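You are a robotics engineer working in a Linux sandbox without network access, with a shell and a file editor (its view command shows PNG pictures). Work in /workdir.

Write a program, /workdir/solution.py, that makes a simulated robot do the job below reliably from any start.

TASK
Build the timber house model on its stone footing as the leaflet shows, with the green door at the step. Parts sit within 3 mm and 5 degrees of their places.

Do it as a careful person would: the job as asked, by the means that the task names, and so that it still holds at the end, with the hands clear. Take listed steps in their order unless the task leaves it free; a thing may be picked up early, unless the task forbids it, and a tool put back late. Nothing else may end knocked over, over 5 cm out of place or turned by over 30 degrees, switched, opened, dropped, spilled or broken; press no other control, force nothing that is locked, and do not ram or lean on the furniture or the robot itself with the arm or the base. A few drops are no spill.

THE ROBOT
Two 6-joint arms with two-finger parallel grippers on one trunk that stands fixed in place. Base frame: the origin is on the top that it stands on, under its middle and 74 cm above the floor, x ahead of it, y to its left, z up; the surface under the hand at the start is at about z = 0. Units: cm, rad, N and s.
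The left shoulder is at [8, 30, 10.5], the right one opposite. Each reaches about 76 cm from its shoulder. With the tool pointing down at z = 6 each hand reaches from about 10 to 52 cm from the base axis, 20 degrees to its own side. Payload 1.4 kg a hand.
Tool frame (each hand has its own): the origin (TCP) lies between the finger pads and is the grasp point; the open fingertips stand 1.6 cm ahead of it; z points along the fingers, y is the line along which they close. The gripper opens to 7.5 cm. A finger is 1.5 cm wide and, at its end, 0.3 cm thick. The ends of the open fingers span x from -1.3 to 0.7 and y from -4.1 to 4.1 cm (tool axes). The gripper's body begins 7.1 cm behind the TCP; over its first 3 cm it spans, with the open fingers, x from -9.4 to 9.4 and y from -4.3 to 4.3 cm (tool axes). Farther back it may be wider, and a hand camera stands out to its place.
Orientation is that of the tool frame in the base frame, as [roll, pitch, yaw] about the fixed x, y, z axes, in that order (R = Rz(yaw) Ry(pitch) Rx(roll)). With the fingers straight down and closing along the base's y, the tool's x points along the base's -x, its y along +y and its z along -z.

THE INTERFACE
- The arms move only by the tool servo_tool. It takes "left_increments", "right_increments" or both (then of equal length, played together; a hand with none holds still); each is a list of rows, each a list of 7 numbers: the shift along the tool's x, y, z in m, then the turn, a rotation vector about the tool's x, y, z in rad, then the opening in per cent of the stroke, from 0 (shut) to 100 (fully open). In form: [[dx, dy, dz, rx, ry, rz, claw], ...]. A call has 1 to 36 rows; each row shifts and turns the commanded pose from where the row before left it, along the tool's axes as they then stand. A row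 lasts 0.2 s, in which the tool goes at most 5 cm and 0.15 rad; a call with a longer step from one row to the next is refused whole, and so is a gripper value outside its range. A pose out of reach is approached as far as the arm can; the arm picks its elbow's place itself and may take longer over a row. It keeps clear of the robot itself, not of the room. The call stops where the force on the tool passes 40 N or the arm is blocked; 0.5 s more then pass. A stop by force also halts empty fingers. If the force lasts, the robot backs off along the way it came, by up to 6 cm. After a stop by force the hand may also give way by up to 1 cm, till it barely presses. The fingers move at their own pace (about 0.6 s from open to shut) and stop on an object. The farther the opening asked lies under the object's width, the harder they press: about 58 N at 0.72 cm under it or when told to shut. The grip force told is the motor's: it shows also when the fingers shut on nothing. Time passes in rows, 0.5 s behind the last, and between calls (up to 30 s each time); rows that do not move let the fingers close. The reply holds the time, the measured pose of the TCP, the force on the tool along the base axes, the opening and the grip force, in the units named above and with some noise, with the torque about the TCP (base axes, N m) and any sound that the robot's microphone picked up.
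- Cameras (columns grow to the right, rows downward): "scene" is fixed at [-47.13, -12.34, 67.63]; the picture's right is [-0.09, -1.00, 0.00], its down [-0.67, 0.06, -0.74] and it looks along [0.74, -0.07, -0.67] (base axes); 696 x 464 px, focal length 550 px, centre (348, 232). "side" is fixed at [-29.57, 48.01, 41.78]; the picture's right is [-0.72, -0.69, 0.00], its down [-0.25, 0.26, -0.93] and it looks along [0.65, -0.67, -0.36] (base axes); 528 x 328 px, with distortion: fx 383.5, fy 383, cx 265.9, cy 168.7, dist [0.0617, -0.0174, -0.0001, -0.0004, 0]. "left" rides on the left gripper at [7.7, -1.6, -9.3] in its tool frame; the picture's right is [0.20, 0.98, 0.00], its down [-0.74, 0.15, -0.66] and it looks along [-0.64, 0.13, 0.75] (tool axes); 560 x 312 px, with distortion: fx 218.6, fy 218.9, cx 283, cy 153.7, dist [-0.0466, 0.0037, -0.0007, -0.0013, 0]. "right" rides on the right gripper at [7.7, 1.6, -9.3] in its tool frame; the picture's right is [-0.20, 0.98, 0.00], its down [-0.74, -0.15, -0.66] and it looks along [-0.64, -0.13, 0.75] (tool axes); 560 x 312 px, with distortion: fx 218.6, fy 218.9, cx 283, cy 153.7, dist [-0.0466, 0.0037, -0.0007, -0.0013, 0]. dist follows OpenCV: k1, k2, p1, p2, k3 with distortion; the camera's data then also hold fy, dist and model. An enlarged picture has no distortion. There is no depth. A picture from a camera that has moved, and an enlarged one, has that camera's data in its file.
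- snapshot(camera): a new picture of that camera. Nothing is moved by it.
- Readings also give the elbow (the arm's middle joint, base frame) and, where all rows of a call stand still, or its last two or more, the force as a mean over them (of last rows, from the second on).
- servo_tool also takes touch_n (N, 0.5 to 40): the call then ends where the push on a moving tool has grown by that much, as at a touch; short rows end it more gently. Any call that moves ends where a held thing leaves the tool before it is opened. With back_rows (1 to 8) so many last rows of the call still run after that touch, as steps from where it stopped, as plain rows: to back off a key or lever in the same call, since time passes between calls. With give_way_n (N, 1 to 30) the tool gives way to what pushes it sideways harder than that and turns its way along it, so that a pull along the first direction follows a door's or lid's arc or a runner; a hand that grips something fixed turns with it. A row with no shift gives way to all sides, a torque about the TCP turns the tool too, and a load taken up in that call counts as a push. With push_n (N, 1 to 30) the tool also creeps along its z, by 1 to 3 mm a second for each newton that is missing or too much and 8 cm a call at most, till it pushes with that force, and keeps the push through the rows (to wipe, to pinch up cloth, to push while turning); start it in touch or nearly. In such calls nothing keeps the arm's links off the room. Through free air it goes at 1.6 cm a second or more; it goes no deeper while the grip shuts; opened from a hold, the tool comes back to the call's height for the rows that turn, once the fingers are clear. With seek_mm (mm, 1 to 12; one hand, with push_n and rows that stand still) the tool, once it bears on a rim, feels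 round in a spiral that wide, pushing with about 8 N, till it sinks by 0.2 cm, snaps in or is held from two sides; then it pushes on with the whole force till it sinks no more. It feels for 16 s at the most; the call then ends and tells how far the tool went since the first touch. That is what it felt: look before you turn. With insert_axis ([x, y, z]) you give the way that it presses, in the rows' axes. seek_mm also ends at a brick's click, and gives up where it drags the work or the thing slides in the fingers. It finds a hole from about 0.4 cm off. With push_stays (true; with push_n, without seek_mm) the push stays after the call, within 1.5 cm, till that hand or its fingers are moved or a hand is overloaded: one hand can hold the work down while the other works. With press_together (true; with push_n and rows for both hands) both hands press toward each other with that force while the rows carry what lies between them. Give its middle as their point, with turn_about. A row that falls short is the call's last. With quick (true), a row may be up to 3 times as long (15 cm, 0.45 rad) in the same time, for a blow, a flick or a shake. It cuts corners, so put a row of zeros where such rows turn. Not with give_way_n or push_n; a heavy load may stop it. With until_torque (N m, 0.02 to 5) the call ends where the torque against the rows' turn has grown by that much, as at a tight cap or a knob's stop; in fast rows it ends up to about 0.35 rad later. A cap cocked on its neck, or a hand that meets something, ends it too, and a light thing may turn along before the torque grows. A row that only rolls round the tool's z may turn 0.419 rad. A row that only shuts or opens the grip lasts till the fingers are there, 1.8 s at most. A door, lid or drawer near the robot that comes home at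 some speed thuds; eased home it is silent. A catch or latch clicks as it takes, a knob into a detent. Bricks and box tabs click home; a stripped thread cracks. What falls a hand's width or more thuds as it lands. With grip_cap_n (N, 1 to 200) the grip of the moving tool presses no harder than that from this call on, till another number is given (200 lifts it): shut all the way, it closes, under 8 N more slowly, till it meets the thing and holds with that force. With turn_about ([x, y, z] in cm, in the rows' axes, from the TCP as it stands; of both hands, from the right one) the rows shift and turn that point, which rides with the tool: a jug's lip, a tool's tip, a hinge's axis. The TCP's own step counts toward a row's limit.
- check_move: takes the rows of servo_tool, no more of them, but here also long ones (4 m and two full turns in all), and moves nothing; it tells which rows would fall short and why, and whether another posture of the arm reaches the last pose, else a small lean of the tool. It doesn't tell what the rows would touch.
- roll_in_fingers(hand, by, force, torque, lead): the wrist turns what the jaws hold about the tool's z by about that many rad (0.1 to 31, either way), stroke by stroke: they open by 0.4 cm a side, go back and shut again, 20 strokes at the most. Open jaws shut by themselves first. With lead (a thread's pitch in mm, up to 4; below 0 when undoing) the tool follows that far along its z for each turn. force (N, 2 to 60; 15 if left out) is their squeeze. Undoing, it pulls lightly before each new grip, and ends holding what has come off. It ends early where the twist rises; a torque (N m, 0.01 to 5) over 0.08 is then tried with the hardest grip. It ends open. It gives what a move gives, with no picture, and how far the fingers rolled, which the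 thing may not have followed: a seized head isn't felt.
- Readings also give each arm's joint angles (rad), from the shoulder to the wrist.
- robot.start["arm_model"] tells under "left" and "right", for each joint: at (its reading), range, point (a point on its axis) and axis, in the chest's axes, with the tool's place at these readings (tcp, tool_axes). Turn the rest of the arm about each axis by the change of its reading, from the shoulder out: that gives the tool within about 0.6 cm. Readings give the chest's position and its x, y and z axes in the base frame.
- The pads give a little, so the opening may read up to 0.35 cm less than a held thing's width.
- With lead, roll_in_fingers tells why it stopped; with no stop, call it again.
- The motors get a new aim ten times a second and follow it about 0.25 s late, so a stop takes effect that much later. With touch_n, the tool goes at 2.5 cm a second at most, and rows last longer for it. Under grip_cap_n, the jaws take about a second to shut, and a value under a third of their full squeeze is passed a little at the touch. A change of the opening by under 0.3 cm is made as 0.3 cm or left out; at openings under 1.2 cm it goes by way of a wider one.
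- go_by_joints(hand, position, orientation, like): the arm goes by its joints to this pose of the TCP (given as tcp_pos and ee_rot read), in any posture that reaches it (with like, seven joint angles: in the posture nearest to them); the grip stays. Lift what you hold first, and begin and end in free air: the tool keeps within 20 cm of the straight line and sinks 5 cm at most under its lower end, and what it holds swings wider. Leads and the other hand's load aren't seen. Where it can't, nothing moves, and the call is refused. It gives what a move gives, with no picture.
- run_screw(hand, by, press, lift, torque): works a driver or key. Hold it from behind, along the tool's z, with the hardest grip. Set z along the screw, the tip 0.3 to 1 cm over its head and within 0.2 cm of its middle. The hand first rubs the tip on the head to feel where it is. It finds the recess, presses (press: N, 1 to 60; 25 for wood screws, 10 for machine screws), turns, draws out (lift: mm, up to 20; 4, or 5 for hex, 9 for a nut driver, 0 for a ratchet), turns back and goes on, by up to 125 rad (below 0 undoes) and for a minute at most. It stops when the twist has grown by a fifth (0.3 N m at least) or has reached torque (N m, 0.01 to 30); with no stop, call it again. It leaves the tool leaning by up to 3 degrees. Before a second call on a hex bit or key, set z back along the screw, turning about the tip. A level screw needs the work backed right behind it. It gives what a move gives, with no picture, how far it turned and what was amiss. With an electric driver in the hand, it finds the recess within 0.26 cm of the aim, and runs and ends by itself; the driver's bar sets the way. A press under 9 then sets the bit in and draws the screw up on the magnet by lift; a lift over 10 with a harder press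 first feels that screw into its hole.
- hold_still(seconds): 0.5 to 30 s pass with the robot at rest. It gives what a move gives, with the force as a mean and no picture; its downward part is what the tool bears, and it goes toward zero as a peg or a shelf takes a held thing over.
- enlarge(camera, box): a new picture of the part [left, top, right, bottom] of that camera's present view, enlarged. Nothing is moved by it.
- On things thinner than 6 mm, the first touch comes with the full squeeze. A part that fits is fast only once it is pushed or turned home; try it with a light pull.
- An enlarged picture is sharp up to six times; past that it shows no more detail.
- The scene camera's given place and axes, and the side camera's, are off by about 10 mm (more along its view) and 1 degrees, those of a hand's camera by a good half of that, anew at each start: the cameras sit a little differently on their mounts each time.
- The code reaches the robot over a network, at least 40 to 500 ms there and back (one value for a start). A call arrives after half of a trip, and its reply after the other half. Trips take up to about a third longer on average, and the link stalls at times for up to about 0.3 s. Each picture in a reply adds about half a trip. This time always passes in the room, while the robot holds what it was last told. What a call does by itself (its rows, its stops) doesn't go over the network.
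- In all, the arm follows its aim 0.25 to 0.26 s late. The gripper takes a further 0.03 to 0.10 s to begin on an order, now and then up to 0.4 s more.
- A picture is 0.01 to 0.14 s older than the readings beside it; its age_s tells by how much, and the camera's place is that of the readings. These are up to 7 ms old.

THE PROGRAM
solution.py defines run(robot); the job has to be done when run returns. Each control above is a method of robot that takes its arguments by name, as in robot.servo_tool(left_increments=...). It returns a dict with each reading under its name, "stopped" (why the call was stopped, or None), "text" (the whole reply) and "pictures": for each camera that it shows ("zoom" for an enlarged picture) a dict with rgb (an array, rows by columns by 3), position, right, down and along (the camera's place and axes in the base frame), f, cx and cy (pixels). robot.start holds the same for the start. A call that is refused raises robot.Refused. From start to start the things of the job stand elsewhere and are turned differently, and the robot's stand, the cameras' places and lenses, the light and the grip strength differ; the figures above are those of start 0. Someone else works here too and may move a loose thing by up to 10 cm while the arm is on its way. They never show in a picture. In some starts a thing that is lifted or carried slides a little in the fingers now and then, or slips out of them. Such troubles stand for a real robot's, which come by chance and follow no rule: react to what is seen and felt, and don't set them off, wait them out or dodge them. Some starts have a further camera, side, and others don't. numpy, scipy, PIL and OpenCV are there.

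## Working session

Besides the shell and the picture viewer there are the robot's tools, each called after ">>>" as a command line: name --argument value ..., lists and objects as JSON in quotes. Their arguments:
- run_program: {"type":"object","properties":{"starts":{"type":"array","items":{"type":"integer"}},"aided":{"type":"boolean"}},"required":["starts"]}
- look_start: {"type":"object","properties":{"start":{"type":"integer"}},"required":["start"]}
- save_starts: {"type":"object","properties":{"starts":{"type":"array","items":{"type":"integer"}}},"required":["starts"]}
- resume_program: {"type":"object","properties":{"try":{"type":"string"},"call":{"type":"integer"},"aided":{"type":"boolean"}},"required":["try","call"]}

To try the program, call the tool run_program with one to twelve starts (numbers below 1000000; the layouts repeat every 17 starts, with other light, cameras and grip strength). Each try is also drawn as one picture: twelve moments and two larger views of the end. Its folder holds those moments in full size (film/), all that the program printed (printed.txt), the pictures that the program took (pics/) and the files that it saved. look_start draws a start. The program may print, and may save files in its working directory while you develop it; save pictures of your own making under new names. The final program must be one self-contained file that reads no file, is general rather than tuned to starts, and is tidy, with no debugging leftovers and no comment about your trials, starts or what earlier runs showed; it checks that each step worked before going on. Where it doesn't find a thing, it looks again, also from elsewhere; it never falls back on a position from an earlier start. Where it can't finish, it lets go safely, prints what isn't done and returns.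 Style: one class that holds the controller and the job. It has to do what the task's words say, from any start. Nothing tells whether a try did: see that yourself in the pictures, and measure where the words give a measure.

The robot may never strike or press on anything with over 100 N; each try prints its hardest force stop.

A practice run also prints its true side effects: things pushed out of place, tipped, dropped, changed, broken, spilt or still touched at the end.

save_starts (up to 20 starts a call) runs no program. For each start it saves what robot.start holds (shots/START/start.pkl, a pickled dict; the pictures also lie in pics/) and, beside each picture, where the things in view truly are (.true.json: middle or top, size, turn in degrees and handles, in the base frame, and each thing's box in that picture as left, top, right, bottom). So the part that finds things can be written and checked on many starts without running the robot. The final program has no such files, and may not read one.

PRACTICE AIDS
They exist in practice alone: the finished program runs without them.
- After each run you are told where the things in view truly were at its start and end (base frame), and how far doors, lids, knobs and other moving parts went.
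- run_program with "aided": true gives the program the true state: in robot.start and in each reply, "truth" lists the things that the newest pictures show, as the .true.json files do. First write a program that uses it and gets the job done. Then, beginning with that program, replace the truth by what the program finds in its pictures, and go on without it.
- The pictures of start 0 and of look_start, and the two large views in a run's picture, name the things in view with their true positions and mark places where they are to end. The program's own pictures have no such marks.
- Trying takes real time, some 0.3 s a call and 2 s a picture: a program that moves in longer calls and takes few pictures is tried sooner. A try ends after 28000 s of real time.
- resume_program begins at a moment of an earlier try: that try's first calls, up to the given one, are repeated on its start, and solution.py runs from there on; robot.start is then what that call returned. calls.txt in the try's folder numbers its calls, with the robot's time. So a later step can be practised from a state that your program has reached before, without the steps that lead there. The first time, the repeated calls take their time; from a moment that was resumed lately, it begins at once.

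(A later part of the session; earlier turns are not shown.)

```bash
cd /workdir && cat src/e_find.py
```

```text
    # ------------------------------------------------------------ looking

    def enlarge(self, camera, area):
        reply = self.robot.enlarge(camera=camera.name, box=[int(round(side)) for side in area])
        return self.make_view(camera, reply["pictures"]["zoom"])

    def overview(self, camera):
        return self.enlarge(camera, (0, 0, *camera.lens["rgb"].shape[1::-1]))

    def close_ups(self, points, cameras, border=1.0):
        """Enlarged views of the points, from those of the cameras that have some of them in sight."""
        views = []
        for camera in cameras:
            view = self.make_view(camera, camera.lens)
            seen = apply(inv(self.viewpoint(camera)[0]), points)
            seen = seen[in_sight(view, seen, 8)]
            if len(seen) < 3:
                continue
            size, bulge = np.array(view.rgb.shape[1::-1]), camera.lens.get("dist", [0])[0]
            pixels = project(view, seen) - view.centre
            pixels = view.centre + pixels * (1 + bulge * (pixels ** 2).sum(1, keepdims=True) / view.focal ** 2)
            share = ((np.ptp(pixels, axis=0) + 2 * border * view.focal / seen[:, 2].mean()) / size).max()
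            half = size / 2 * np.clip(share, 1 / 5.5, 1)
            middle = np.clip((pixels.min(0) + pixels.max(0)) / 2, half, size - half)
            views.append(self.enlarge(camera, (*(middle - half), *(middle + half))))
        return views

    def outline(self, thing):
        return apply(self.pose(thing), thing.shape.skin)

    def face(self, arm, points, others=(), without=(), elevation=50):
        """Move the arm to where its camera sees the points from near, and not as the other eyes do."""
        middle = points.mean(0)

        def worth(eyes):
            ways = unit(eyes - middle)
            value = np.exp(-((np.arcsin(ways[:, 2]) / DEG - elevation) / 35) ** 2)
            value *= np.minimum((14 + np.ptp(points, axis=0).max() / 2) / np.linalg.norm(eyes - middle, axis=1), 1)
            for eye in others:
                value *= 1.03 - (ways @ unit(eye - middle)).clip(0) ** 3
            return value[:, None]

        self.go_to_see(arm, points[::1 + len(points) // 40], worth, without)

    def eye(self, camera, stance=None):
        return self.viewpoint(camera, stance)[0][:3, 3]

    def go_to_see(self, arm, points, worth, without=()):
        """Move the arm, if it can, to where its camera sees the most of the points.

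        worth(eyes) tells what a sight of each point from each of these places of the camera is worth.
        """
        angles = self.postures(arm, 4000)
        eyes = self.shoulder(arm) @ forward(angles) @ arm.mount @ from_twist(arm.errors[-6:])
        view = self.make_view(arm, arm.lens, self.standing_balls(arm)[:-15])
        seen = in_sight(view, apply(inv(eyes), points), 25) * worth(eyes[:, :3, 3])
        effort = np.abs(angles - arm.stance.read) @ LEVERS / 600
        best = np.argsort(-seen.sum(1) * (1 - effort))[:400]
        best = best[self.room_to_move(arm, angles[best]) > MARGIN + 1][:40]
        balls = np.vstack([STAND_BALLS, self.standing_balls(self.other(arm))])
        scene = self.scene(without)
        for k in best:
            eye = shift(*-eyes[k, :3, 3])
            rays, centres = apply(eye, points), apply(eye, balls[:, :3])
            along = np.clip(rays @ centres.T / (rays ** 2).sum(1, keepdims=True), 0, 0.97)
            seen[k] *= (np.linalg.norm(along[..., None] * rays[:, None] - centres, axis=2) > balls[:, 3]).all(1)
            seen[k] *= cast([(shape, eye @ pose) for shape, pose in scene], rays).depth > 0.97
        for k in sorted(best, key=lambda k: -seen[k].sum() * (1 - effort[k]))[:4]:
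            if seen[k].any() and self.try_travel(arm, angles[k]):
                break

    def scan(self, arm, views, points, count):
        """Add views from above that show the points where the views so far show them least."""
        def worth(eyes):
            offsets = eyes[:, None] - points
            alike = np.einsum("npk,vpk->nvp", unit(offsets), ways).clip(0) ** 4
            return np.minimum(40 / np.linalg.norm(offsets, axis=2), 1) ** 2 * unit(offsets)[..., 2] / (1 + 2 * (alike * seen).sum(1)) ** 2

        for _ in range(count):
            places = np.array([self.viewpoint(view.camera, view.stance)[0] for view in views])
            ways = unit(places[:, None, :3, 3] - points)
            seen = np.array([in_sight(view, apply(inv(place), points)) * (1 if view.camera is arm else 0.4)
                             for view, place in zip(views, places)])
            self.go_to_see(arm, points, worth)
            views.append(self.keep(self.overview(arm)))
        self.travel(arm, PARKED)
        return views[-count:]

    # ------------------------------------------------------------ finding the parts

    def candidates(self, group, views, rests, count, near=(25, 0), reach=65, without=()):
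        """The likeliest (score, pose) of a group of (shape, pose) by its paints, within a square on the table."""
        shape = group[0][0]
        cell = max(0.4, shape.radius / 18)
        xs, ys = (middle + np.arange(-reach, reach, cell) for middle in near)
        ground = np.stack(np.meshgrid(xs, ys), -1)
        eyes = [self.viewpoint(view.camera, view.stance)[0] for view in views]
        evidence, found = {}, []

        def layer(height, paint):
            if paint not in evidence:
                evidence[paint] = [paint_evidence(view, paint, self.scene(without, eye)) for view, eye in zip(views, eyes)]
            cells, total = np.insert(ground, 2, height, axis=2).astype(np.float32), np.float32([0.05, 0.7])
            for view, eye, picture in zip(views, eyes, evidence[paint]):
                points = cv2.transform(cells, inv(eye)[:3])
                seen = cv2.remap(picture, project(view, points).astype(np.float32), None, cv2.INTER_LINEAR)
                total = total + seen * in_sight(view, points)[..., None]
            return total[..., 0] / total[..., 1]

        bare = cv2.medianBlur(np.uint8(layer(0, GREY) > 0.25), 5)
        on_table = distance_transform_edt(distance_transform_edt(1 - bare) * cell < 10) * cell > 11.5
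        for rest in rests:
            cuts = level_cuts([(member, rest @ pose) for member, pose in group], cell)
            layers = [(layer(height, paint), kernel) for height, paint, kernel in cuts]
            best, best_yaw = np.full(ground.shape[:2], -1.0), np.zeros(ground.shape[:2])
            for yaw in np.linspace(0, 2 * np.pi, 4 * int(3 + min(shape.radius, 9)), endpoint=False):
                spin = cv2.getRotationMatrix2D((len(layers[0][1]) // 2,) * 2, -yaw / DEG, 1)
                score = sum(cv2.filter2D(cut, -1, cv2.warpAffine(kernel, spin, kernel.shape)) for cut, kernel in layers)
                best_yaw[score > best] = yaw
                best = np.maximum(best, score)
            best *= np.maximum(on_table, 0.4 if len(views) > 1 else 1)
            rows, columns = np.nonzero((best == maximum_filter(best, 9)) & (best > 0.06))
            found += [(best[r, c], shift(xs[c], ys[r]) @ turn(2, best_yaw[r, c]) @ rest) for r, c in zip(rows, columns)]
        return sorted(found, key=lambda candidate: -candidate[0])[:count]

    def anchor(self, thing, view, seen):
        """Take in that a view shows the thing roughly at this pose (camera frame)."""
        corners = box(*np.column_stack([thing.shape.low, thing.shape.high]).ravel())[1::2] * [0.7, 0.7, 1]
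        expected = apply(inv(self.viewpoint(view.camera, view.stance)[0]) @ self.pose(thing), corners)
        miss = (project(view, apply(seen, corners)) - project(view, expected)).ravel()
        slopes = self.pixel_slopes(view, expected.repeat(2, 0), np.tile(np.eye(2), (4, 1)),
                                   np.full(8, [t is thing for t in self.things].index(True)))
        spread = slopes @ self.cov @ slopes.T + np.diag((0.9 * view.focal / expected[:, 2].repeat(2)) ** 2)
        if miss @ np.linalg.solve(spread, miss) > 35:
            return False
        gain = self.cov @ slopes.T @ inv(spread)
        self.correct(gain @ miss)
        self.cov -= gain @ spread @ gain.T
        return True

    def checked_fit(self, views, things=None, least=0.5):
        """A fit that is undone unless enough of the expected edges are then seen."""
        before = self.belief()
        self.fit(views, things)
        things = things or self.things
        shown = sum(t.shown for t in things)
        if shown > 2 and sum(t.shown * t.match for t in things) > least * shown:
            return True
        self.restore(before)
        return False

    def family(self, thing):
        return [thing] + [t for t in self.things if t.parent is thing]

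    def try_out(self, thing, guesses, views, spread=ON_TABLE, parent=None):
        """Take that one of the guesses at a thing, (kind, pose), which the views bear out best.

        Returns (support, pose) for each guess, the best first, or nothing where none holds.
        """
        before, outcomes = self.belief(), []
        for kind, pose in guesses:
            thing.kind, thing.shape = kind, SHAPES[kind]
            self.attach(thing, parent, pose, spread)
            self.fit(views, self.family(thing))
            outcomes.append((sum(t.shown * (t.match - 0.45) for t in self.family(thing)), thing.local, self.belief()))
            self.restore(before)
        outcomes.sort(key=lambda outcome: -outcome[0])
        self.last = outcomes and (round(float(outcomes[0][0]), 1), [(round(float(f['shown']), 1), round(float(f['match']), 2)) for t, f in outcomes[0][2][2] if t is thing])  # DEBUG
        if not outcomes or outcomes[0][0] < 1:
            return []
        self.restore(outcomes[0][2])
        return [outcome[:2] for outcome in outcomes]

    def seek(self, thing, views, near=(25, 0), reach=65, rivals=()):
        """Look for a thing on the table by its paints, check the likeliest places by its edges, and give the support."""
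        kind, middle = thing.kind, [*thing.shape.middle, 1]
        spread = ON_TABLE * [*[max(1, thing.shape.radius / 8)] * 2, 1, 1, 1, 1]
        group = [(member.shape, inv(self.pose(thing)) @ self.pose(member)) for member in self.family(thing)]
        found = self.candidates(group, views, [np.eye(4)] + fallen_rests(kind), 8, near, reach, self.family(thing))
        print(thing.kind, [(round(float(s),2), p[:2,3].round(1).tolist()) for s,p in found])  # DEBUG
        before, best, most = self.belief(), None, 0
        while found and most < SURE:
            here = [np.linalg.norm((pose - found[0][1]) @ middle) < 3.5 for _, pose in found]
            guesses = [(name, turned) for (_, pose), close in zip(found, here) if close
                       for name in (kind, *rivals) for turned in lookalikes(kind, pose)]
            found = [candidate for candidate, close in zip(found, here) if not close]
            outcomes = self.try_out(thing, guesses, views, spread)
            print('      ', guesses[0][1][:2, 3].round(1), self.last)  # DEBUG
            if outcomes and thing.match < 0.8:  # perhaps only some of its edges have caught
                name, pose = thing.kind, thing.local
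                nudges = np.vstack([np.zeros(6), 2 * spread * self.random.normal(size=(8, 6))])
                self.restore(before)
                outcomes = self.try_out(thing, [(name, nudged(pose, nudge)) for nudge in nudges], views, spread)
                print('         ', self.last)  # DEBUG
            if outcomes and outcomes[0][0] > most:
                most, best = outcomes[0][0], self.belief()
            self.restore(before)
        self.restore(best or before)
        thing.support = most  # DEBUG
        return most

    def read_grooves(self, post, views):
        """Gather which faces of a post are dark along their middle. Turns it to suit, and tells if it had to."""
        grid = np.array([[(1, y, z) for y in (-0.8, -0.6, -0.2, 0, 0.2, 0.6, 0.8)] for z in np.arange(1, 7.5, 0.7)])
        signs = post.grooves.copy()
        for view, quarter in itertools.product(views, range(4)):
            eye = self.viewpoint(view.camera, view.stance)[0]
            face = inv(eye) @ self.pose(post) @ turn(2, quarter * np.pi / 2)
            facing, points = unit(inv(face)[:2, 3] - [1, 0])[0], apply(face, grid)
            points = points[in_sight(view, points).all(1)]
            if facing < 0.45 or len(points) < 3 or facing * view.focal < 7 * points[0, 0, 2]:
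                continue
            hidden = cast(self.scene([post], eye), points.reshape(-1, 3)).depth.reshape(-1, 7) < 1
            pixels = project(view, points[~hidden.any(1)]).astype(np.float32)
            if len(pixels) > 2:
                light = np.log(cv2.remap(cv2.blur(view.rgb, (2, 2)), pixels, None, cv2.INTER_LINEAR).sum(2) + 25.0)
                darker = np.minimum(light[:, :2].max(1), light[:, 5:].max(1)) - light[:, 2:5].min(1)
                signs[quarter % 2] += (-1) ** (quarter // 2) * facing * np.clip((np.median(darker) - 0.25) / 0.15, -1, 1)
                self.note_groove(post, view, quarter, facing, np.median(darker), len(pixels))  # DEBUG
        quarters = [[0, 3], [1, 2]][int(signs[0] < -0.3)][int(signs[1] < -0.3)]
        post.local = post.local @ turn(2, quarters * np.pi / 2)
        post.grooves = np.clip(signs @ turn(2, quarters * np.pi / 2)[:2, :2], -3, 3)
        return quarters > 0

    def study(self, thing):
        """Look at a thing closely from several sides, till it is plain where it is and which way round."""
        views, thing.sure = [], False
        for _ in range(6):
            pose = self.pose(thing)
            arm = min(self.arms, key=lambda arm: np.linalg.norm((arm.shoulder - pose)[:2, 3]) + 99 * bool(arm.held)
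                      + 6 * sum(view.camera is arm for view in views))
            self.make_way(arm, self.angles(arm))
            self.face(arm, self.outline(thing), [self.eye(view.camera, view.stance) for view in views], [thing], 55)
            self.checked_fit([self.overview(arm)], [other for other in self.things if other.sure])
            views += [self.keep(view) for view in self.close_ups(self.outline(thing), [arm], 3.5)]
            if len(views) < 2:
                continue
            turns = range(0, 360, 30) if thing.kind == "post" and pose[2, 2] > 0.9 and not thing.parent else [0]
            guesses = [(thing.kind, thing.local @ turn(2, yaw * DEG)) for yaw in turns]
            outcomes = self.try_out(thing, guesses, views, thing.spread, thing.parent)
            print('   study', thing.kind, len(views), outcomes and round(outcomes[0][0], 1), round(thing.match, 2))  # DEBUG
            thing.sure = bool(outcomes) and thing.match > 0.55 and outcomes[0][0] > 3.5
            if thing.sure and thing.kind == "post":
                thing.grooves = np.zeros(2)
                if self.read_grooves(thing, views):
                    self.try_out(thing, [("post", thing.local)], views, thing.spread, thing.parent)
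                print('      grooves', thing.grooves)  # DEBUG
                if thing.grooves.min() < 0.6 and len(views) < 4:
                    continue
            if thing.sure or (not self.seek(thing, views, pose[:2, 3], 9) and len(views) > 2):
                break
        self.discard(views)
        return thing.sure

    def find_again(self, thing):
        """Search ever wider round the place where a thing was last known to be."""
        last, views = self.pose(thing), [self.overview(camera) for camera in self.fixed]
        for reach in (12, 16, 28, 60):
            self.attach(thing, None, NOWHERE, ON_TABLE)
            ground = np.array([(x, y, 1) for x in np.linspace(-1, 1, 9) for y in np.linspace(-1, 1, 9)])
            ground = ground * [reach, reach, 1] + [*last[:2, 3], 0]
            for arm in self.arms:
                if not arm.held:
                    self.make_way(arm, self.angles(arm))
                    for view in self.scan(arm, views, ground, 2 + reach // 25):
                        self.checked_fit([view])
            if self.seek(thing, self.trusted(views), last[:2, 3], reach + thing.shape.radius) and self.study(thing):
                break
        self.discard(views)
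        return thing.sure

    def review(self):
        """Make sure of the things that have not shown as expected."""
        for thing in self.things:
            if thing.sure or hasattr(thing.parent, "shoulder"):
                continue
            print('REVIEW', thing.kind, self.pose(thing)[:3, 3].round(1))  # DEBUG
            former = (thing.parent, thing.local, thing.spread)
            tops = [self.outline(member)[:, 2].max() for member in self.family(thing) if thing.kind not in PARTS]
            self.headroom = max([LOOSE_HEIGHT, *tops])
            for arm in self.arms:
                self.withdraw(arm)
            found = (thing.spread is not FALLING and self.study(thing)) or self.find_again(thing)
            self.headroom = -np.inf
            print('   ->', found, self.pose(thing)[:3, 3].round(1), self.pose(thing)[2, :3].round(2))  # DEBUG
            if not found:
                self.attach(thing, *former)
                if thing.spread is FALLING:
                    raise RuntimeError(f"the {thing.kind} is not found")
            thing.sure = True
            self.mark_bounds()

    def footing_sightings(self, views):
        """(score, view, pose in the camera's frame) for each view that shows the footing, the best first."""
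        group = [(SHAPES["footing"], np.eye(4))]
        return sorted(((score, view, inv(self.viewpoint(view.camera, view.stance)[0]) @ pose) for view in views
                       for score, pose in self.candidates(group, [view], [np.eye(4)], 1, without=self.things)
                       if score > 0.22),
                      key=lambda sighting: -sighting[0])

    def register(self, views):
        """Bring the cameras into line with each other by the footing."""
        sightings = self.footing_sightings(views)
        if sightings and not self.things:
            _, view, seen = sightings[0]
            self.add_thing("footing", self.viewpoint(view.camera, view.stance)[0] @ seen, ON_TABLE * [8, 8, 1, 1, 1, 2])
        agreeing = [view for _, view, seen in sightings if self.anchor(self.things[0], view, seen)]
        fits = [self.checked_fit([view], self.things[:1]) for view in agreeing]
        print([round(float(s[0]),2) for s in sightings], [v.camera.name for v in agreeing], fits)  # DEBUG
        return sum(fits)

    def trusted(self, views):
        """The views whose camera's place is well known."""
        known = self.locate(next(thing for thing in self.things if thing.sure))[1]
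        places = [self.viewpoint(view.camera, view.stance) for view in views]
        return [view for view, (eye, slopes) in zip(views, places)
                if self.vagueness(slopes - known, (eye @ [0, -10, 35, 1])[:3]).max() < 0.6]

    def of_kind(self, kind):
        return [thing for thing in self.things if thing.kind == kind]

    def missing(self):
        return [kind for kind, number in STOCK.items() for _ in range(number - len(self.of_kind(kind)))]

    def find_new(self, kind, views):
        rivals = {"plate", "ridge beam"} & set(self.missing()) - {kind} if kind in ("plate", "ridge beam") else ()
        thing = self.add_thing(kind)
        support = self.seek(thing, views, rivals=rivals)
        if support:
            thing.sure = kind != "post" and (support >= SURE or kind not in PARTS)
            return thing
        self.remove(thing)
        return None

    def find_walls(self, views):
        if not self.of_kind("rack"):
            rack = self.find_new("full rack", views)
            if not rack:
                return
            rack.kind, rack.shape = "rack", SHAPES["rack"]
        rack = self.of_kind("rack")[0]
        for slot in SLOTS:
            kinds = sorted({kind for kind in self.missing() if kind.endswith("wall")})
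            if kinds and not any(abs(wall.local[1, 3] - slot) < 1 for wall in self.family(rack)[1:]):
                wall = self.add_thing(kinds[0])
                if not self.try_out(wall, [(kind, shift(0, slot, 0.6)) for kind in kinds], views, IN_SLOT, rack):
                    self.remove(wall)

    def find_missing(self, views):
        for kind in STOCK:
            if kind.endswith("wall"):
                if kind in self.missing():
                    self.find_walls(self.trusted(views))
            else:
                while kind in self.missing() and self.find_new(kind, self.trusted(views)):
                    pass

    def survey(self):
        """Look over the table from above until every part is found."""
        for arm in self.arms:
            self.unfold(arm)
        views = [self.overview(camera) for camera in self.fixed]
        ground = np.array([(x, y, 2.0) for x in range(-12, 70, 7) for y in range(-56, 57, 7)])
        middle = ground[np.linalg.norm(ground - [33, 0, 2], axis=1) < 25]
        for _ in range(4):
            for arm in self.arms:
                self.scan(arm, views, middle, 2)
            if len(self.footing_sightings(views)) > 1 and self.register(views):
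                break
        else:
            raise RuntimeError("the footing is not found")
        corners = apply(self.pose(self.things[0]), block(11, 9, 2.1, 2.1)[::2])
        for arm in self.arms:
            self.register(self.scan(arm, views, corners, 2))
        ground = ground[np.linalg.norm(ground - corners.mean(0), axis=1) < 48]
        for _ in range(4):
            above = shift(-6, 0, -45)
            ground = ground[cast(self.scene(seen_from=inv(above)), apply(above, ground)).depth > 0.9]
            for arm in self.arms:
                for view in self.scan(arm, views, ground, 4):
                    self.checked_fit([view])
            self.find_missing(views)
            self.mark_bounds()
            if self.of_kind("leaflet"):
                self.headroom = LOOSE_HEIGHT
                for thing in [thing for thing in self.things if not thing.sure]:
                    if not self.study(thing):
                        self.remove(thing)
            if not self.missing():
                break
        else:
            raise RuntimeError("not found: " + ", ".join(self.missing()))
        for view in views:
            if view.stance is None:
                self.checked_fit([view])
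        self.discard(views)
        self.mark_bounds()
        self.headroom = -np.inf
```

```bash
cd /workdir && cat src/f_plan.py src/g_job.py
```

```text
    # ------------------------------------------------------------ choosing grasps

    def rise(self, thing, pose, grasps):
        """How far above each grasp the fingers are clear of the thing at this pose."""
        tips = (pose @ grasps @ [*TIP, 1])[..., 2]
        return np.maximum(apply(pose, thing.shape.corners)[:, 2].max() - tips + HOVER, 3.5)

    def grasps(self, thing):
        """The ways to hold a thing; where it is held, that one as it truly is."""
        part = PARTS[thing.kind]
        poses, square = part.grasps.copy(), part.square.copy()
        for arm in self.arms:
            if arm.held is thing:
                poses[arm.grasp], square[arm.grasp] = inv(thing.local), True
        return poses, square

    def ease(self, arm, thing, pose, fitting=False):
        """For each grasp, how easily the arm comes straight down to the thing at this pose; -inf where it can't.

        Fitting, the thing comes down with the hand into its place on the house.
        """
        part, (grasps, square) = PARTS[thing.kind], self.grasps(thing)
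        tools, worth = pose @ grasps, np.full(len(grasps), -np.inf)
        usable = np.flatnonzero((np.abs(tools[:, 2, 1]) < 0.25) & (tools[:, 2, 2] < 0.1) & (square | (not fitting)))
        usable = usable[joint_room(inverse(inv(self.shoulder(arm)) @ tools[usable])) > -0.1]
        if not len(usable):
            return worth
        tools = tools[usable]
        top = np.maximum(self.rise(thing, pose, grasps[usable]), fitting * (part.passes + HOVER))
        heights = np.linspace(0, 1, 4)[:, None] * top
        heights[1] = part.enters + 0.4 if fitting else 1.5
        angles = self.solve(arm, shift(z=heights) @ tools)
        lean = np.linalg.norm((self.shoulder(arm) @ forward(angles) - tools)[..., :3, :3], axis=(2, 3)) / np.sqrt(2)
        room = joint_room(self.readings_for(arm, angles)).min(0)
        reached = (room > 0.02) & (lean[:2].max(0) < 0.02) & (lean[3] < 0.35)
        scene = self.scene([thing]) + [(thing.shape, pose)]
        clear = np.zeros(len(tools))
        for width in set(part.widths[usable[reached]]):
            some = reached & (part.widths[usable] == width)
            clear[some] = self.clearance(arm, angles[:, some].reshape(-1, 6), min(width + LEEWAY, STROKE), scene,
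                                         alone=True).reshape(4, -1).min(0)
        reach = np.linalg.norm(tools[:, :2, 3] - arm.shoulder[:2, 3], axis=1)
        merit = (np.interp(clear, [0.05, 0.3, 0.9], [-12, 0.6, 1.8]) + np.interp(room, [0.02, 0.035, 0.2], [-5, 0.2, 1])
                 - 3 * lean[3] - 1.5 * tools[:, 2, 2] - 0.01 * reach)
        worth[usable] = np.where(clear > 0.05, merit, -np.inf)
        for earlier in [tool for mover, tool in self.attempts if mover is arm]:
            off = inv(earlier) @ pose @ grasps
            worth -= 2.5 * ((np.linalg.norm(off[:, :3, 3], axis=1) < 4) & (angle_of(off) < 0.5))
        return worth - part.drawbacks

    def eases(self, thing, pose, fitting=False):
        return np.concatenate([self.ease(arm, thing, pose, fitting) for arm in self.arms])

    def picks(self, thing):
        """The same for taking the thing from where it is; in a hand, it has its grasp."""
        if not any(arm.held is thing for arm in self.arms):
            return self.eases(thing, self.pose(thing))
        indices = np.arange(len(PARTS[thing.kind].grasps))
        return np.concatenate([np.where((indices == arm.grasp) & (arm.held is thing), 0, -np.inf) for arm in self.arms])

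    def make_plan(self, thing, worths, parent, goal):
        part, best = PARTS[thing.kind], worths.argmax()
        arm, index = divmod(best, len(part.grasps))
        return Record(thing=thing, arm=self.arms[arm], index=index, grasp=self.grasps(thing)[0][index],
                      width=part.widths[index], parent=parent, goal=goal, worth=worths[best])

    def free_spots(self, thing, count):
        """Poses for a thing on free parts of the table: upright, or as it lies now."""
        lying = shift(*-self.pose(thing)[:2, 3]) @ self.pose(thing)
        rests = [np.eye(4)] if lying[2, 2] > 0.95 else [np.eye(4), lying]
        x, y, yaw = self.random.uniform([0, -50, 0], [55, 50, 2 * np.pi], (40 * count, 3)).T
        spots = shift(x, y) @ turn(2, yaw) @ np.resize(rests, (len(x), 4, 4))
        points = apply(spots, thing.shape.skin[::3])
        inside = (points[..., :2] @ self.bounds[:, :2].T + self.bounds[:, 2] < -OVERHANG).all((1, 2))
        near = np.abs(np.hypot(x - 6, 30 - np.abs(y)) - 33) < 13
        spots, points = spots[inside & near], points[inside & near]
        to_mast = np.linalg.norm(points[..., :2], axis=-1).min(1) - 8
        room = np.minimum(distance(self.scene([thing]), points).min(1), to_mast)
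        return spots[np.argsort(-np.minimum(room, 5) + self.random.random(len(room)))][:count]

    def choose(self, things, place):
        """The next move that brings one of the things to its place, or to a spot from where it gets there."""
        footing, sample = self.things[0], things[0]
        goals = place @ PARTS[sample.kind].turns
        picks = [self.picks(thing) for thing in things]
        fits = [[self.eases(thing, self.pose(footing) @ goal, True) for goal in goals] for thing in things]
        plans = [self.make_plan(thing, pick + fit, footing, goal)
                 for thing, pick, own in zip(things, picks, fits) for fit, goal in zip(own, goals)]
        for count, enough in ((0, 0), (30, -6), (100, -np.inf)):
            for thing, pick, own in zip(things, picks, fits):
                if count and np.isfinite(pick).any():
                    spots = [*self.free_spots(thing, count), *thing.spots]
                    stops = np.array([self.eases(thing, spot) for spot in spots])
                    onward = (stops + np.max(own, axis=0)).max(1)
                    further = np.array([((stops + stop).max(1) + onward).max() for stop in stops]) - 12
                    plans += [self.make_plan(thing, pick + stop + rest - 12, None, spot)
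                              for spot, stop, rest in zip(spots, stops, np.maximum(onward, further))]
            best = max(plans, key=lambda plan: plan.worth)
            if best.worth > enough:
                best.thing.spots = [] if best.parent else [best.goal]
                return best
        raise RuntimeError(f"no grasp brings the {sample.kind} to its place")

    # ------------------------------------------------------------ handling

    def see(self, views):
        """Fit what is known to the views. Things that do not show as they should are left out, and noted."""
        if not views:
            return
        held = [arm.held for arm in self.arms if arm.held]
        for thing in held:
            self.doubt(thing, 0.3 * IN_HAND)
        before = self.belief()
        self.fit(views)
        astray = [thing for thing in self.all_but(held) if thing.match < 0.32 - 2.5 / max(thing.shown, 1)]
        loose = [thing for thing in held if thing.shown > 5 and thing.match < 0.7]
        if astray or loose:
            print('   doubt', [(t.kind, round(float(t.shown)), round(float(t.match), 2)) for t in astray + loose])  # DEBUG
            supports = [thing.shown * (thing.match - 0.45) for thing in loose]
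            self.restore(before)
            self.fit(views, self.all_but(astray + loose))
            for thing, support in zip(loose, supports):
                self.follow(thing, views, support)
        for post in self.of_kind("post"):
            if post.shown > 8 and post.match > 0.6 and self.read_grooves(post, views):
                print('   TURNED', post.grooves)  # DEBUG
                astray.append(post)
        for thing in astray:
            thing.sure = hasattr(thing.parent, "shoulder")

    def follow(self, thing, views, support):
        """Fit a held part to the views, as having slid in the fingers where that has clearly more support."""
        arm, before = thing.parent, self.belief()
        down = -unit(self.pose(arm)[2, :3] * [1, 0, 1])
        guesses = [(thing.kind, shift(*TIP) @ turn(1, angle * DEG) @ shift(*(way * down - TIP)) @ thing.local)
                   for way in (-0.8, 0, 0.8, 1.6, 2.4) for angle in (-26, -13, 0, 13, 26)]
        outcomes = self.try_out(thing, guesses, views, SLID, arm)
        print('   follow', round(support, 1), outcomes and (round(outcomes[0][0], 1), to_twist(thing.local @ inv(guesses[7][1])).round(2)))  # DEBUG
        if not outcomes or outcomes[0][0] < support + 1.5 + 0.05 * thing.shown:
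            self.restore(before)
            self.fit(views, [thing])

    def pick(self, plan):
        arm, thing = plan.arm, plan.thing

        def target(height):
            return shift(z=height) @ self.pose(thing) @ plan.grasp

        def check(views):
            self.see(views)
            print('   hover', round(thing.shown, 1), round(thing.match, 2))  # DEBUG
            if not thing.sure or (thing.shown > 4 and thing.match < 0.3 - 0.1 * self.troubles):
                thing.sure = False
                raise RuntimeError(f"the {thing.kind} is not where it was")

        rise = self.rise(thing, self.pose(thing), plan.grasp)
        self.make_way(arm, self.solve(arm, np.array([target(rise), self.pose(plan.parent) @ plan.goal @ plan.grasp])))
        self.set_gap(arm, plan.width + LEEWAY)
        self.travel(arm, *self.solve(arm, target(np.array([rise, 0]))))
        self.doubt(thing, 0.3 * thing.spread)
        check([self.overview(camera) for camera in (arm, *self.fixed)])
        for _ in range(2):
            check(self.close_ups(self.outline(thing), [arm]))
            self.steer(arm, target(rise - 1.2), TIP + [[0, 0, 0], [3, 0, 0]], 0.15)
        thing.sure = False
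        self.plumb(arm, target(0))
        self.set_gap(arm, 0, grip_cap_n=GRIP_FORCE)
        print('   picked', round((self.pose(arm) - target(0))[2, 3], 2), arm.stance.gap)  # DEBUG
        if abs(arm.stance.gap + 0.05 - plan.width) > 0.25:
            self.set_gap(arm, max(plan.width, arm.stance.gap) + LEEWAY)
            raise RuntimeError(f"the {thing.kind} is not gripped")
        self.take_hold(plan)
        self.withdraw(arm, rise)
        self.see(self.close_ups(self.outline(thing), [arm, *self.fixed], 2.5))
        self.withdraw(arm)

    def take_hold(self, plan):
        """The pads have squared and centred the part."""
        arm, thing = plan.arm, plan.thing
        local = shift(*-TIP) @ inv(self.pose(arm)) @ self.pose(thing)
        axis = np.abs(plan.grasp[:3, 1]).argmax()
        skew = np.cross(local[:3, axis] * np.sign(local[1, axis]), [0, 1, 0])
        local = from_twist(np.r_[0, 0, 0, skew]) @ local
        local[1, 3] -= (local @ plan.grasp @ [*TIP, 1])[1]
        self.attach(thing, arm, shift(*TIP) @ local, IN_HAND + np.r_[0, 0, 0, 0.5 * np.abs(skew)])
        arm.held, arm.grasp, thing.sure, thing.step = thing, plan.index, True, None

    def misfit(self, plan):
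        """How far the corners of the part's foot are aside from their places and above them, and how it is turned."""
        foot, pose, goal = self.foot(plan.thing), self.pose(plan.thing), self.pose(plan.parent) @ plan.goal
        offsets = apply(pose, foot) - apply(goal, foot)
        return Record(aside=np.linalg.norm(offsets[:, :2], axis=1).max(), above=offsets[:, 2].mean(),
                      turned=angle_of(inv(goal) @ pose))

    def foot(self, thing):
        return block(*0.8 * thing.shape.high[:2], 0, 0)[::2]

    def place(self, plan):
        arm, thing, part = plan.arm, plan.thing, PARTS[plan.thing.kind]
        passes, enters = (part.passes, part.enters) if plan.parent else (1, 0)

        def target(height):
            return shift(z=height) @ self.pose(plan.parent) @ plan.goal @ inv(thing.local)

        def points(height):
            skin = apply(self.pose(plan.parent) @ plan.goal, thing.shape.skin)
            skin = skin[skin[:, 2] < skin[:, 2].min() + 5]
            return np.vstack([skin + [0, 0, height], skin * [1, 1, 0] + [0, 0, skin[:, 2].min() + enters - 1]])

        def check():
            self.see(self.close_ups(points(self.misfit(plan).above), self.cameras.values(), 1.5))
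            misfit, slide = self.misfit(plan), shift(*-TIP) @ thing.local @ plan.grasp @ shift(*TIP)
            print('   misfit', np.round([misfit.aside, misfit.above, misfit.turned / DEG], 2), round(thing.shown, 1), round(thing.match, 2), arm.force)  # DEBUG
            if misfit.above > enters - 0.5:
                if not self.things[0].sure:
                    raise RuntimeError("the footing is not where it was")
                if thing.match < 0.25:
                    raise RuntimeError(f"the {thing.kind} is not seen in the hand")
                if np.linalg.norm(slide[:3, 3]) > 0.7 or angle_of(slide) > 6 * DEG:
                    raise RuntimeError(f"the {thing.kind} has slid in the fingers")
            return misfit

        def line_up(height):
            for attempt in range(5):
                self.steer(arm, target(height), apply(thing.local, self.foot(thing)), 0.08 if plan.parent else 0.2)
                if check().aside < (0.11 + 0.02 * attempt if plan.parent else 0.6):
                    return
            raise RuntimeError(f"the {thing.kind} does not line up")

        def sink(height):
            self.plumb(arm, target(height))
            misfit = check()
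            stuck = misfit.above > height + 0.45 or misfit.turned > 5 * DEG
            if stuck and (misfit.above > enters - 0.5 or self.troubles < 2):
                raise RuntimeError(f"the {thing.kind} does not go in")
            return misfit

        self.make_way(arm, self.solve(arm, target(np.array([0, passes + HOVER]))))
        self.travel(arm, *self.solve(arm, target(np.array([passes + HOVER, 0]))))
        arm.sinks = np.arange(0, passes + HOVER + 2, 2.5)
        self.face(self.other(arm), points(enters + 0.4), [self.eye(arm)], [thing], 35)
        arm.sinks = [0]
        for member in self.family(self.things[0]):
            self.doubt(member, 0.1 * member.spread)
        self.see([self.overview(camera) for camera in self.arms])
        check()
        if passes > enters + 1:
            line_up(passes + 0.5)
        if passes <= enters + 1 or sink(enters + 0.4).aside > 0.13:
            line_up(enters + 0.4)
        for height in (enters - 0.9, enters - 2.2):
            if height > 0.05:
                sink(max(height, 0.25))
        sink(-0.1)
        self.release(plan)

    def release(self, plan):
        arm, thing = plan.arm, plan.thing
        pose = self.pose(thing)
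        arm.held, thing.spots = None, []
        if plan.parent:
            self.attach(thing, plan.parent, shift(z=max(self.misfit(plan).above, 0) / 2) @ plan.goal, SET_DOWN)
        else:
            self.attach(thing, None, shift(*(pose - plan.goal)[:2, 3]) @ plan.goal, ON_TABLE)
        self.set_gap(arm, plan.width + LEEWAY)
        self.withdraw(arm, self.rise(thing, pose, inv(pose) @ self.pose(arm)))
        self.see(self.close_ups(self.outline(thing), self.cameras.values()))
        thing.sure = thing.sure and thing.match > 0.45
        print('   released', to_twist(inv(plan.goal) @ thing.local).round(2), round(thing.shown, 1), round(thing.match, 2))  # DEBUG

    # ------------------------------------------------------------ the job

    def undone(self):
        """The steps whose part does not sit in its place. A part that was seen to sit there gets more leeway."""
        steps = []
        for step, (kind, place) in enumerate(STEPS):
            for thing in self.of_kind(kind):
                off = shift(*-thing.shape.middle) @ inv(self.pose(self.things[0]) @ place @ PARTS[kind].turns)
                off = off @ self.pose(thing) @ shift(*thing.shape.middle)
                error = np.maximum(np.linalg.norm(off[:, :3, 3], axis=1) / 0.25, angle_of(off) / (4.2 * DEG)).min()
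                if thing.parent is self.things[0] and error < (2 if thing.step == step else 1):
                    thing.step = step
                    break
                if thing.step == step:
                    thing.step = None
            else:
                steps.append((kind, place))
        return steps

    def advance(self):
        """Make the next move. Returns whether one was left to make."""
        self.review()
        steps = self.undone()
        if not steps:
            return False
        things = [arm.held for arm in self.arms if arm.held]
        things = things or [thing for thing in self.of_kind(steps[0][0]) if thing.step is None]
        plan = self.choose(things, next(place for kind, place in steps if kind == things[0].kind))
        print('PLAN', len(steps), plan.thing.kind, 'place' if plan.arm.held else 'pick', plan.arm.name, round(plan.worth, 1), self.pose(plan.thing)[:3, 3].round(1), 'direct' if plan.parent else plan.goal[:2, 3].round(0))  # DEBUG
        target = self.pose(plan.parent) @ plan.goal if plan.arm.held else self.pose(plan.thing)
        self.attempts.append((plan.arm, target @ plan.grasp))
        if plan.arm.held:
            self.place(plan)
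        else:
            self.pick(plan)
        self.attempts.pop()
        if len(self.undone()) < len(steps):
            self.attempts = []
        return True

    def recover(self):
        """After a trouble: note what has slipped out of the fingers, and get the hands clear."""
        self.take_readings(self.robot.hold_still(seconds=1))
        self.headroom = -np.inf
        for stance in self.stances:
            self.remove(stance)
        for arm in self.arms:
            arm.sinks = [0]
            if arm.held and arm.stance.gap < EMPTY:
                thing, arm.held = arm.held, None
                self.attach(thing, None, self.pose(thing), FALLING)
                thing.sure = False
        for arm in self.arms:
            self.withdraw(arm)

    def build(self):
        self.survey()
        for _ in range(100):
            try:
                if self.troubles:
                    self.recover()
                if not self.advance():
                    break
                self.troubles = 0
            except (RuntimeError, self.robot.Refused) as trouble:
                print('TROUBLE', trouble)  # DEBUG
                self.troubles += 1
                if self.troubles > 9:
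                    raise
        for arm in self.arms:
            self.make_way(arm, self.angles(arm))
```

```bash
cd /workdir && cat exp/dbg.py; cat lg; cat dev.py; cat /tmp/p1.py; cat /tmp/p5.py; cat ed.py
```

```text
# ======================================================================== development wrapper
import time, pickle, traceback, builtins
np.set_printoptions(precision=2, suppress=True, linewidth=200)
NAMES = {'stone footing': 'footing', 'corner post': 'post', 'wall plate': 'plate', 'house leaflet': 'leaflet'}


DUMP = True
LOG = open('log.txt', 'w', buffering=1)


def print(*a): builtins.print(*a, file=LOG)


def draw(b, view, sc=1.5):
    im = cv2.resize(view.rgb[..., ::-1].copy(), None, fx=sc, fy=sc, interpolation=cv2.INTER_CUBIC)
    if not b.things: return im
    P = b.viewpoint(view.camera, view.stance)[0]
    e = edge_points(view, b.scene(seen_from=P), range(len(b.things)), 1)
    if len(e.points) < 2: return im
    lk, pl = edge_profiles(view, e, 1); s = (lk * np.exp(-.5 * (pl / 1.1) ** 2)).max(1)
    for u, g in zip(e.pixels, s):
        cv2.circle(im, tuple(((u + .5) * sc * 8 - 4).astype(int)), 8, (0, 255, 0) if g > .35 else (0, 255, 255) if g > .12 else (255, 0, 255), -1, cv2.LINE_AA, 3)
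    return im


class Spy:
    def __init__(s, robot):
        s._r, s.calls, s.truth, s.clock = robot, 0, {}, 0
        s.start, s.Refused = robot.start, robot.Refused

    def __getattr__(s, name):
        def call(**k):
            r = getattr(s._r, name)(**k); s.calls += 1; s.clock = r.get('clock', s.clock)
            if r.get('stopped'): print('   STOPPED', r['stopped'], '|', r['text'][:600].replace('\n', ' ; '))
            for word in ('thud', 'click', 'crack', 'sound', 'heard'):
                if word in r['text'].lower(): print('   SOUND', [l for l in r['text'].split('\n') if word in l.lower()]); break
            if name == 'check_move' and 'short' in r['text']: print('   CHECK', len(list(k.values())[0]), r['text'][:230])
            if name == 'enlarge': s.seen += r.get('truth') or []
            return r
        return call
    seen = []


class Dev(HouseBuilder):
    shots, depth, surveying = 0, 0, True

    def save(s, views, tag):
        if not views: return
        ims = [cv2.resize(draw(s, v), (840, 468 if v.rgb.shape[1] == 560 else 540)) for v in views[:4]]
        ims = [np.pad(i, ((0, 540 - len(i)), (0, 0), (0, 0))) for i in ims]
        if len(ims) == 3: ims.append(0 * ims[0])
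        im = np.vstack([np.hstack(ims[k:k + 2]) for k in range(0, len(ims), 2)])
        s.shots += 1; cv2.imwrite('d%03d_%s.jpg' % (s.shots, tag), im, [1, 80]); return s.shots

    def see(s, views):
        HouseBuilder.see(s, views)
        s.dump(views)
        if views: n = s.save(views, 'fit'); print('      [d%s c%d]' % (n, s.robot.calls), s.compare())

    def dump(s, views):
        if not DUMP: return
        with open('views.pkl', 'ab') as f:
            for v in views:
                pickle.dump(dict(cam=v.camera.name, png=cv2.imencode('.png', v.rgb)[1], depth=cv2.imencode('.png', v.robot_depth.clip(0, 255).astype(np.uint8))[1], focal=v.focal, centre=v.centre, n=s.shots + 1,
                                 eye=s.viewpoint(v.camera, v.stance)[0], things=[(t.kind, s.pose(t), getattr(t, 'shown', 0), getattr(t, 'match', 0)) for t in s.things]), f)

    def note_groove(s, post, view, quarter, facing, darker, n):
        with open('grooves.txt', 'a') as f: builtins.print(s.shots, [t is post for t in s.things].index(True), view.camera.name, quarter, round(facing, 2), round(darker, 2), n, round(view.focal / np.linalg.norm(s.eye(view.camera, view.stance) - s.pose(post)[:3, 3]), 1), file=f)

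    def try_out(s, thing, guesses, views, *a):
        s.depth += 1; out = HouseBuilder.try_out(s, thing, guesses, views, *a); s.depth -= 1
        if s.headroom < 20 and len(views) < 8 and (not s.surveying or out): print('      [d%s]' % s.save(views[-4:], 'try'), s.compare([thing]))
        return out

    def compare(s, things=None):
        """estimate against truth, relative to the footing where that was seen"""
        seen, s.robot.seen = s.robot.seen, []
        for t in seen:
            if 'footing' in t['name']: s.F = shift(*t['centre'][:2]) @ turn(2, t['yaw'] * DEG)
        if not seen or not hasattr(s, 'F'): return ''
        G = s.F @ inv(s.pose(s.things[0])); out = []
        for t in things or [getattr(s, 'current', None)]:
            c = [x for x in seen if t and NAMES.get(x['name'], x['name']) == t.kind]
            if not c: continue
            P = G @ s.pose(t); m = (P @ [*t.shape.middle, 1])[:3]
            x = min(c[::-1], key=lambda x: np.linalg.norm(x['centre'] - m))
            sym = {'post': 360, 'chimney': 90}.get(t.kind, 180)
            out.append('err %s yaw %.0f tilt %.1f/%s' % (m - x['centre'], (np.arctan2(P[1, 0], P[0, 0]) / DEG - x['yaw'] + sym / 2) % sym - sym / 2, np.arccos(min(P[2, 2], 1)) / DEG, x['tilt']))
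        return ' '.join(out)

    def survey(s):
        log, enl = [], s.enlarge

        def enlarge(camera, area):
            v = enl(camera, area); log.append(dict(cam=camera.name, tag='%d.0' % len(log), rgb=v.rgb, focal=v.focal, centre=v.centre, stances=[dict(vars(a.stance)) for a in s.arms])); return v
        s.enlarge = enlarge
        try: HouseBuilder.survey(s)
        finally:
            del s.enlarge; pickle.dump(log, open('log.pkl', 'wb')); pickle.dump(dict(s.robot.start), open('start.pkl', 'wb'))
        s.surveying = False
        print('FOUND', [(t.kind, s.pose(t)[:2, 3].round(1).tolist()) for t in s.things])

    def pick(s, plan):
        s.current = plan.thing; return HouseBuilder.pick(s, plan)

    def advance(s):
        print('=== call', s.robot.calls, 'clock %.0f cpu %.0f' % (s.robot.clock, time.process_time()))
        s.dump_state()
        if s.robot.calls > 2500: raise ValueError('too long')
        return HouseBuilder.advance(s)

    def recover(s):
        s.dump_state()
        s.total = getattr(s, 'total', 0) + 1
        if s.total > 10: raise ValueError('too many troubles')
        return HouseBuilder.recover(s)

    def dump_state(s):
        class P(pickle.Pickler):
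            def persistent_id(p, o):
                for k, v in SHARED.items():
                    if o is v: return k
        with open('st_%d.pkl' % s.robot.calls, 'wb') as f: P(f).dump({k: v for k, v in vars(s).items() if k != 'robot' and not callable(v)})

    def load_state(s, path):
        class U(pickle.Unpickler):
            def persistent_load(p, k): return SHARED[k]
        old = U(open(path, 'rb')).load(); vars(s).update(old); s.total = 0


SHARED = {**SHAPES, **{k: globals()[k] for k in ('ON_TABLE', 'IN_SLOT', 'IN_HAND', 'SLID', 'SET_DOWN', 'FALLING')}}
RESUME, Scenario = None, Dev


def run(robot):
    if RESUME:
        b = Scenario.__new__(Scenario); b.robot = Spy(robot); b.robot.calls = RESUME[1]
        b.load_state('/workdir/runs/%s/st_%d.pkl' % RESUME); b.survey = lambda: getattr(b, 'patch', int)()
    else: b = Scenario(Spy(robot))
    try:
        b.build()
    except Exception:
        print(traceback.format_exc()); builtins.print(traceback.format_exc()[-150:])
    builtins.print('END troubles', getattr(b, 'total', 0), 'call', b.robot.calls, 'clock %.0f cpu %.0f' % (b.robot.clock, time.process_time()))
#!/bin/bash
# lg RUN : compact log after the survey
sed -n '/FOUND/,$p' /workdir/runs/$1/log.txt | grep -v -E "steered" | awk '/^ +\[d/{d=$0; sub(/^ +/,"",d); next} {print $0, d; d=""}' | cut -c1-${2:-200}
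"""development helpers (not part of the solution)"""
import sys,pickle,json,time,glob,os
sys.path.insert(0,'/workdir'); from mont import mont
def load(parts='abcdefg'):
    src=''.join(open(f).read() for f in sorted(glob.glob('/workdir/src/[%s]_*.py'%parts)))
    d='/tmp/sol%d'%os.getpid(); os.makedirs(d,exist_ok=True); open(d+'/sol.py','w').write(src); sys.path.insert(0,d); import sol; return sol
S=load(); globals().update({k:v for k,v in vars(S).items() if not k.startswith('__')})
np.set_printoptions(precision=2,suppress=True,linewidth=170)
NAMES={'stone footing':'footing','corner post':'post','wall plate':'plate','house leaflet':'leaflet'}
def truth_world(things):
    W=[]
    for t in things:
        k=NAMES.get(t['name'],t['name'])
        if k not in SHAPES: continue
        if k=='post' and t['centre'][2]<2: continue
        W.append((k,shift(*t['centre'][:2],0.6*k.endswith('wall'))@turn(2,t['yaw']*DEG)))
    w=[T for k,T in W if k.endswith('wall')]
    if len(w)==4: W.append(('rack',shift(*np.mean([T[:2,3] for T in w],0))@frame(w[0][:3,:3].T)))
    return W
def layout(n): return truth_world(json.load(open(f'/workdir/shots/{n%17}/pics/000_scene.true.json'))['things'])
def draw(b,view,sc=2,mask=False):
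    im=cv2.resize(view.rgb[...,::-1].copy(),None,fx=sc,fy=sc,interpolation=cv2.INTER_CUBIC)
    if mask:
        cs,_=cv2.findContours((view.robot_depth<900).astype(np.uint8),cv2.RETR_LIST,cv2.CHAIN_APPROX_NONE); cv2.polylines(im,[(c*sc).astype(np.int32) for c in cs],True,(255,128,0),1)
    if not b.things: return im
    P=b.viewpoint(view.camera,view.stance)[0]; e=edge_points(view,b.scene(seen_from=P),range(len(b.things)),1)
    if len(e.points)<2: return im
    lk,pl=edge_profiles(view,e,1); s=(lk*np.exp(-.5*(pl/1.1)**2)).max(1)
    for u,g in zip(e.pixels,s): cv2.circle(im,tuple(((u+.5)*sc*8-4).astype(int)),8,(0,255,0) if g>.35 else (0,255,255) if g>.12 else (255,0,255),-1,cv2.LINE_AA,3)
    return im
def old_log(run,tags=None):
    L=pickle.load(open(f'/workdir/runs/{run}/log.pkl','rb')); n=int(run.split('start')[1])
    st=pickle.load(open(f'/workdir/shots/{n}/start.pkl' if os.path.exists(f'/workdir/shots/{n}') else f'/workdir/shots/{n%17}/start.pkl','rb'))
    b=HouseBuilder(Record(start=st)); V=[]
    for e in L:
        if e['cam'] not in('left','right') or (tags and not tags(e)): continue
        for a in b.arms: a.aim=inverse(inv(a.shoulder)@e['cmd'][a.name])
        b.take_readings(e['read']); V.append(b.make_view(b.cameras[e['cam']],e['pic'])); V[-1].tag=e['cam'][0]+e['tag']
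    return b,V,n
def start_of(n): return pickle.load(open(f'/workdir/shots/{n}/start.pkl','rb'))
def new_log(run,tags=None):
    L=pickle.load(open(f'/workdir/runs/{run}/log.pkl','rb')); n=int(run.split('start')[1])
    b=HouseBuilder(Record(start=pickle.load(open(f'/workdir/runs/{run}/start.pkl','rb')) if os.path.exists(f'/workdir/runs/{run}/start.pkl') else start_of(n))); V=[]
    for e in L:
        if tags and not tags(e): continue
        for a,s in zip(b.arms,e['stances']): a.stance=Record(**s)
        V.append(b.make_view(b.cameras[e['cam']],dict(rgb=e['rgb'],f=e['focal'],cx=e['centre'][0]+.5,cy=e['centre'][1]+.5))); V[-1].tag=e['cam'][0]+e['tag']
    return b,V,n
SYM={'post':90,'chimney':90,'footing':360,'leaflet':360}
def report(b,n):
    W=layout(n); F=[T for k,T in W if k=='footing'][0]; G=F@inv(b.pose(b.things[0])); out=[]
    for t in b.things:
        c=[T for k,T in W if k==t.kind]
        P=G@b.pose(t)
        if not c: out.append('%s@%s'%(t.kind,P[:2,3].round(0))); continue
        T=min(c,key=lambda T:np.linalg.norm(T[:3,3]-P[:3,3])); s=SYM.get(t.kind,180)
        d=inv(T)@P; yaw=(np.arctan2(d[1,0],d[0,0])/DEG+s/2)%s-s/2
        e=np.linalg.norm(d[:2,3]); out.append('%s %.1f/%.0f%s'%(t.kind[:6],e,yaw,' BAD' if e>.8 or abs(yaw)>12 else ''))
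    miss=[k for k in STOCK if len(b.of_kind(k))<STOCK[k]]
    print(n,'|'.join(out),'MISSING' if miss else '',miss,'gauge',to_twist(G)[[0,1,5]])
from dev import *
def world(n):
    b=HouseBuilder(Record(start=start_of(n)))
    W=layout(n); W.sort(key=lambda w:w[0]!='footing')
    for k,T in W:
        if k!='leaflet': b.add_thing(k,T)
    if n%17==14: b.add_thing('chimney',shift(56,-46))
    if n%17==0: b.add_thing('post',shift(-7.4,-19.5)@turn(2,-59*DEG)@fallen_rests('post')[0])
    L=[T for k,T in W if k=='leaflet']
    if L: b.add_thing('leaflet',L[0])
    b.headroom=-np.inf; b.mark_bounds(); return b
def put(b,arm,q,gap=0):
    r=b.readings_for(arm,q); arm.stance=Record(read=r,torque=gravity_torques(r),gap=gap,lag=0*r)
def go(b,arm,q,gap):
    arm.stance.gap=gap; t=time.time(); c=b.route(arm,q); put(b,arm,q,gap)
    return ('X' if c is None else str(len(c)))+('(%.0fs)'%(time.time()-t) if time.time()-t>2 else '')
if __name__=='__main__':
  for n in map(int,sys.argv[1:]):
    b=world(n); out=[]; t=time.time()
    b.try_travel=lambda arm,q,*a:(put(b,arm,q),True)[1]
    for arm in b.arms: put(b,arm,PARKED)
    for step,(kind,place) in enumerate(STEPS):
        free=[t for t in b.of_kind(kind) if t.step is None]
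        if not free: out.append('??'); continue
        for k in range(4):
            try: p=b.choose(free,place)
            except RuntimeError: out.append(kind[:2]+' NONE'); th=free[0]; break
            th=p.thing; arm=p.arm; P=b.pose(th); part=PARTS[kind]
            rise=b.rise(th,P,p.grasp); q=b.solve(arm,shift(z=rise)@P@p.grasp); G=b.pose(p.parent)@p.goal@p.grasp
            put(b,arm,PARKED); b.make_way(arm,np.array([q,b.solve(arm,G)]))
            r1=go(b,arm,q,p.width+LEEWAY)
            b.attach(th,arm,inv(p.grasp),IN_HAND); arm.held=th
            h=(part.passes if p.parent else 1)+HOVER
            r2=go(b,arm,b.solve(arm,shift(z=h)@G),p.width); arm.held=None
            out.append('%s %s %.1f t%.0f r%s,%s'%(kind[:2] if p.parent else kind[:2].upper()+str(p.goal[:2,3].round(0)),p.arm.name[0],p.worth,np.arccos(-(P@p.grasp)[2,2])/DEG,r1,r2))
            b.attach(th,None,p.goal,ON_TABLE); put(b,arm,PARKED)
            if p.parent: break
        b.attach(th,b.things[0],place,ON_TABLE); th.step=step
    print(n,[k for k in b.missing()],'|'.join(out),'%.0fs'%(time.time()-t),flush=True)
sys=__import__('sys'); sys.path.insert(0,'/tmp')
from p1 import *
for n in range(17):
    b=world(n)
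    for arm in b.arms: put(b,arm,PARKED)
    out=[]
    for t in b.of_kind('post'):
        P=b.pose(t); r=min(np.hypot(P[0,3]-6,P[1,3]-30*s) for s in (1,-1))
        if r<14:
            sc=b.things; b.things=[b.things[0],t]; e=b.picks(t); b.things=sc
            out.append('%s r%.1f yaw%.0f n=%d best %.1f'%(P[:2,3],r,np.arctan2(P[1,0],P[0,0])/DEG,np.isfinite(e).sum(),e.max()))
    print(n,out)
def edit(p, *pairs):
    s=open(p).read()
    for a,b in pairs:
        if isinstance(a,tuple):
            i=s.index(a[0]); j=s.index(a[1],i) if a[1] else len(s); s=s[:i]+b+s[j:]
        else:
            assert s.count(a)==1,(p,a,s.count(a)); s=s.replace(a,b)
    open(p,'w').write(s)
```

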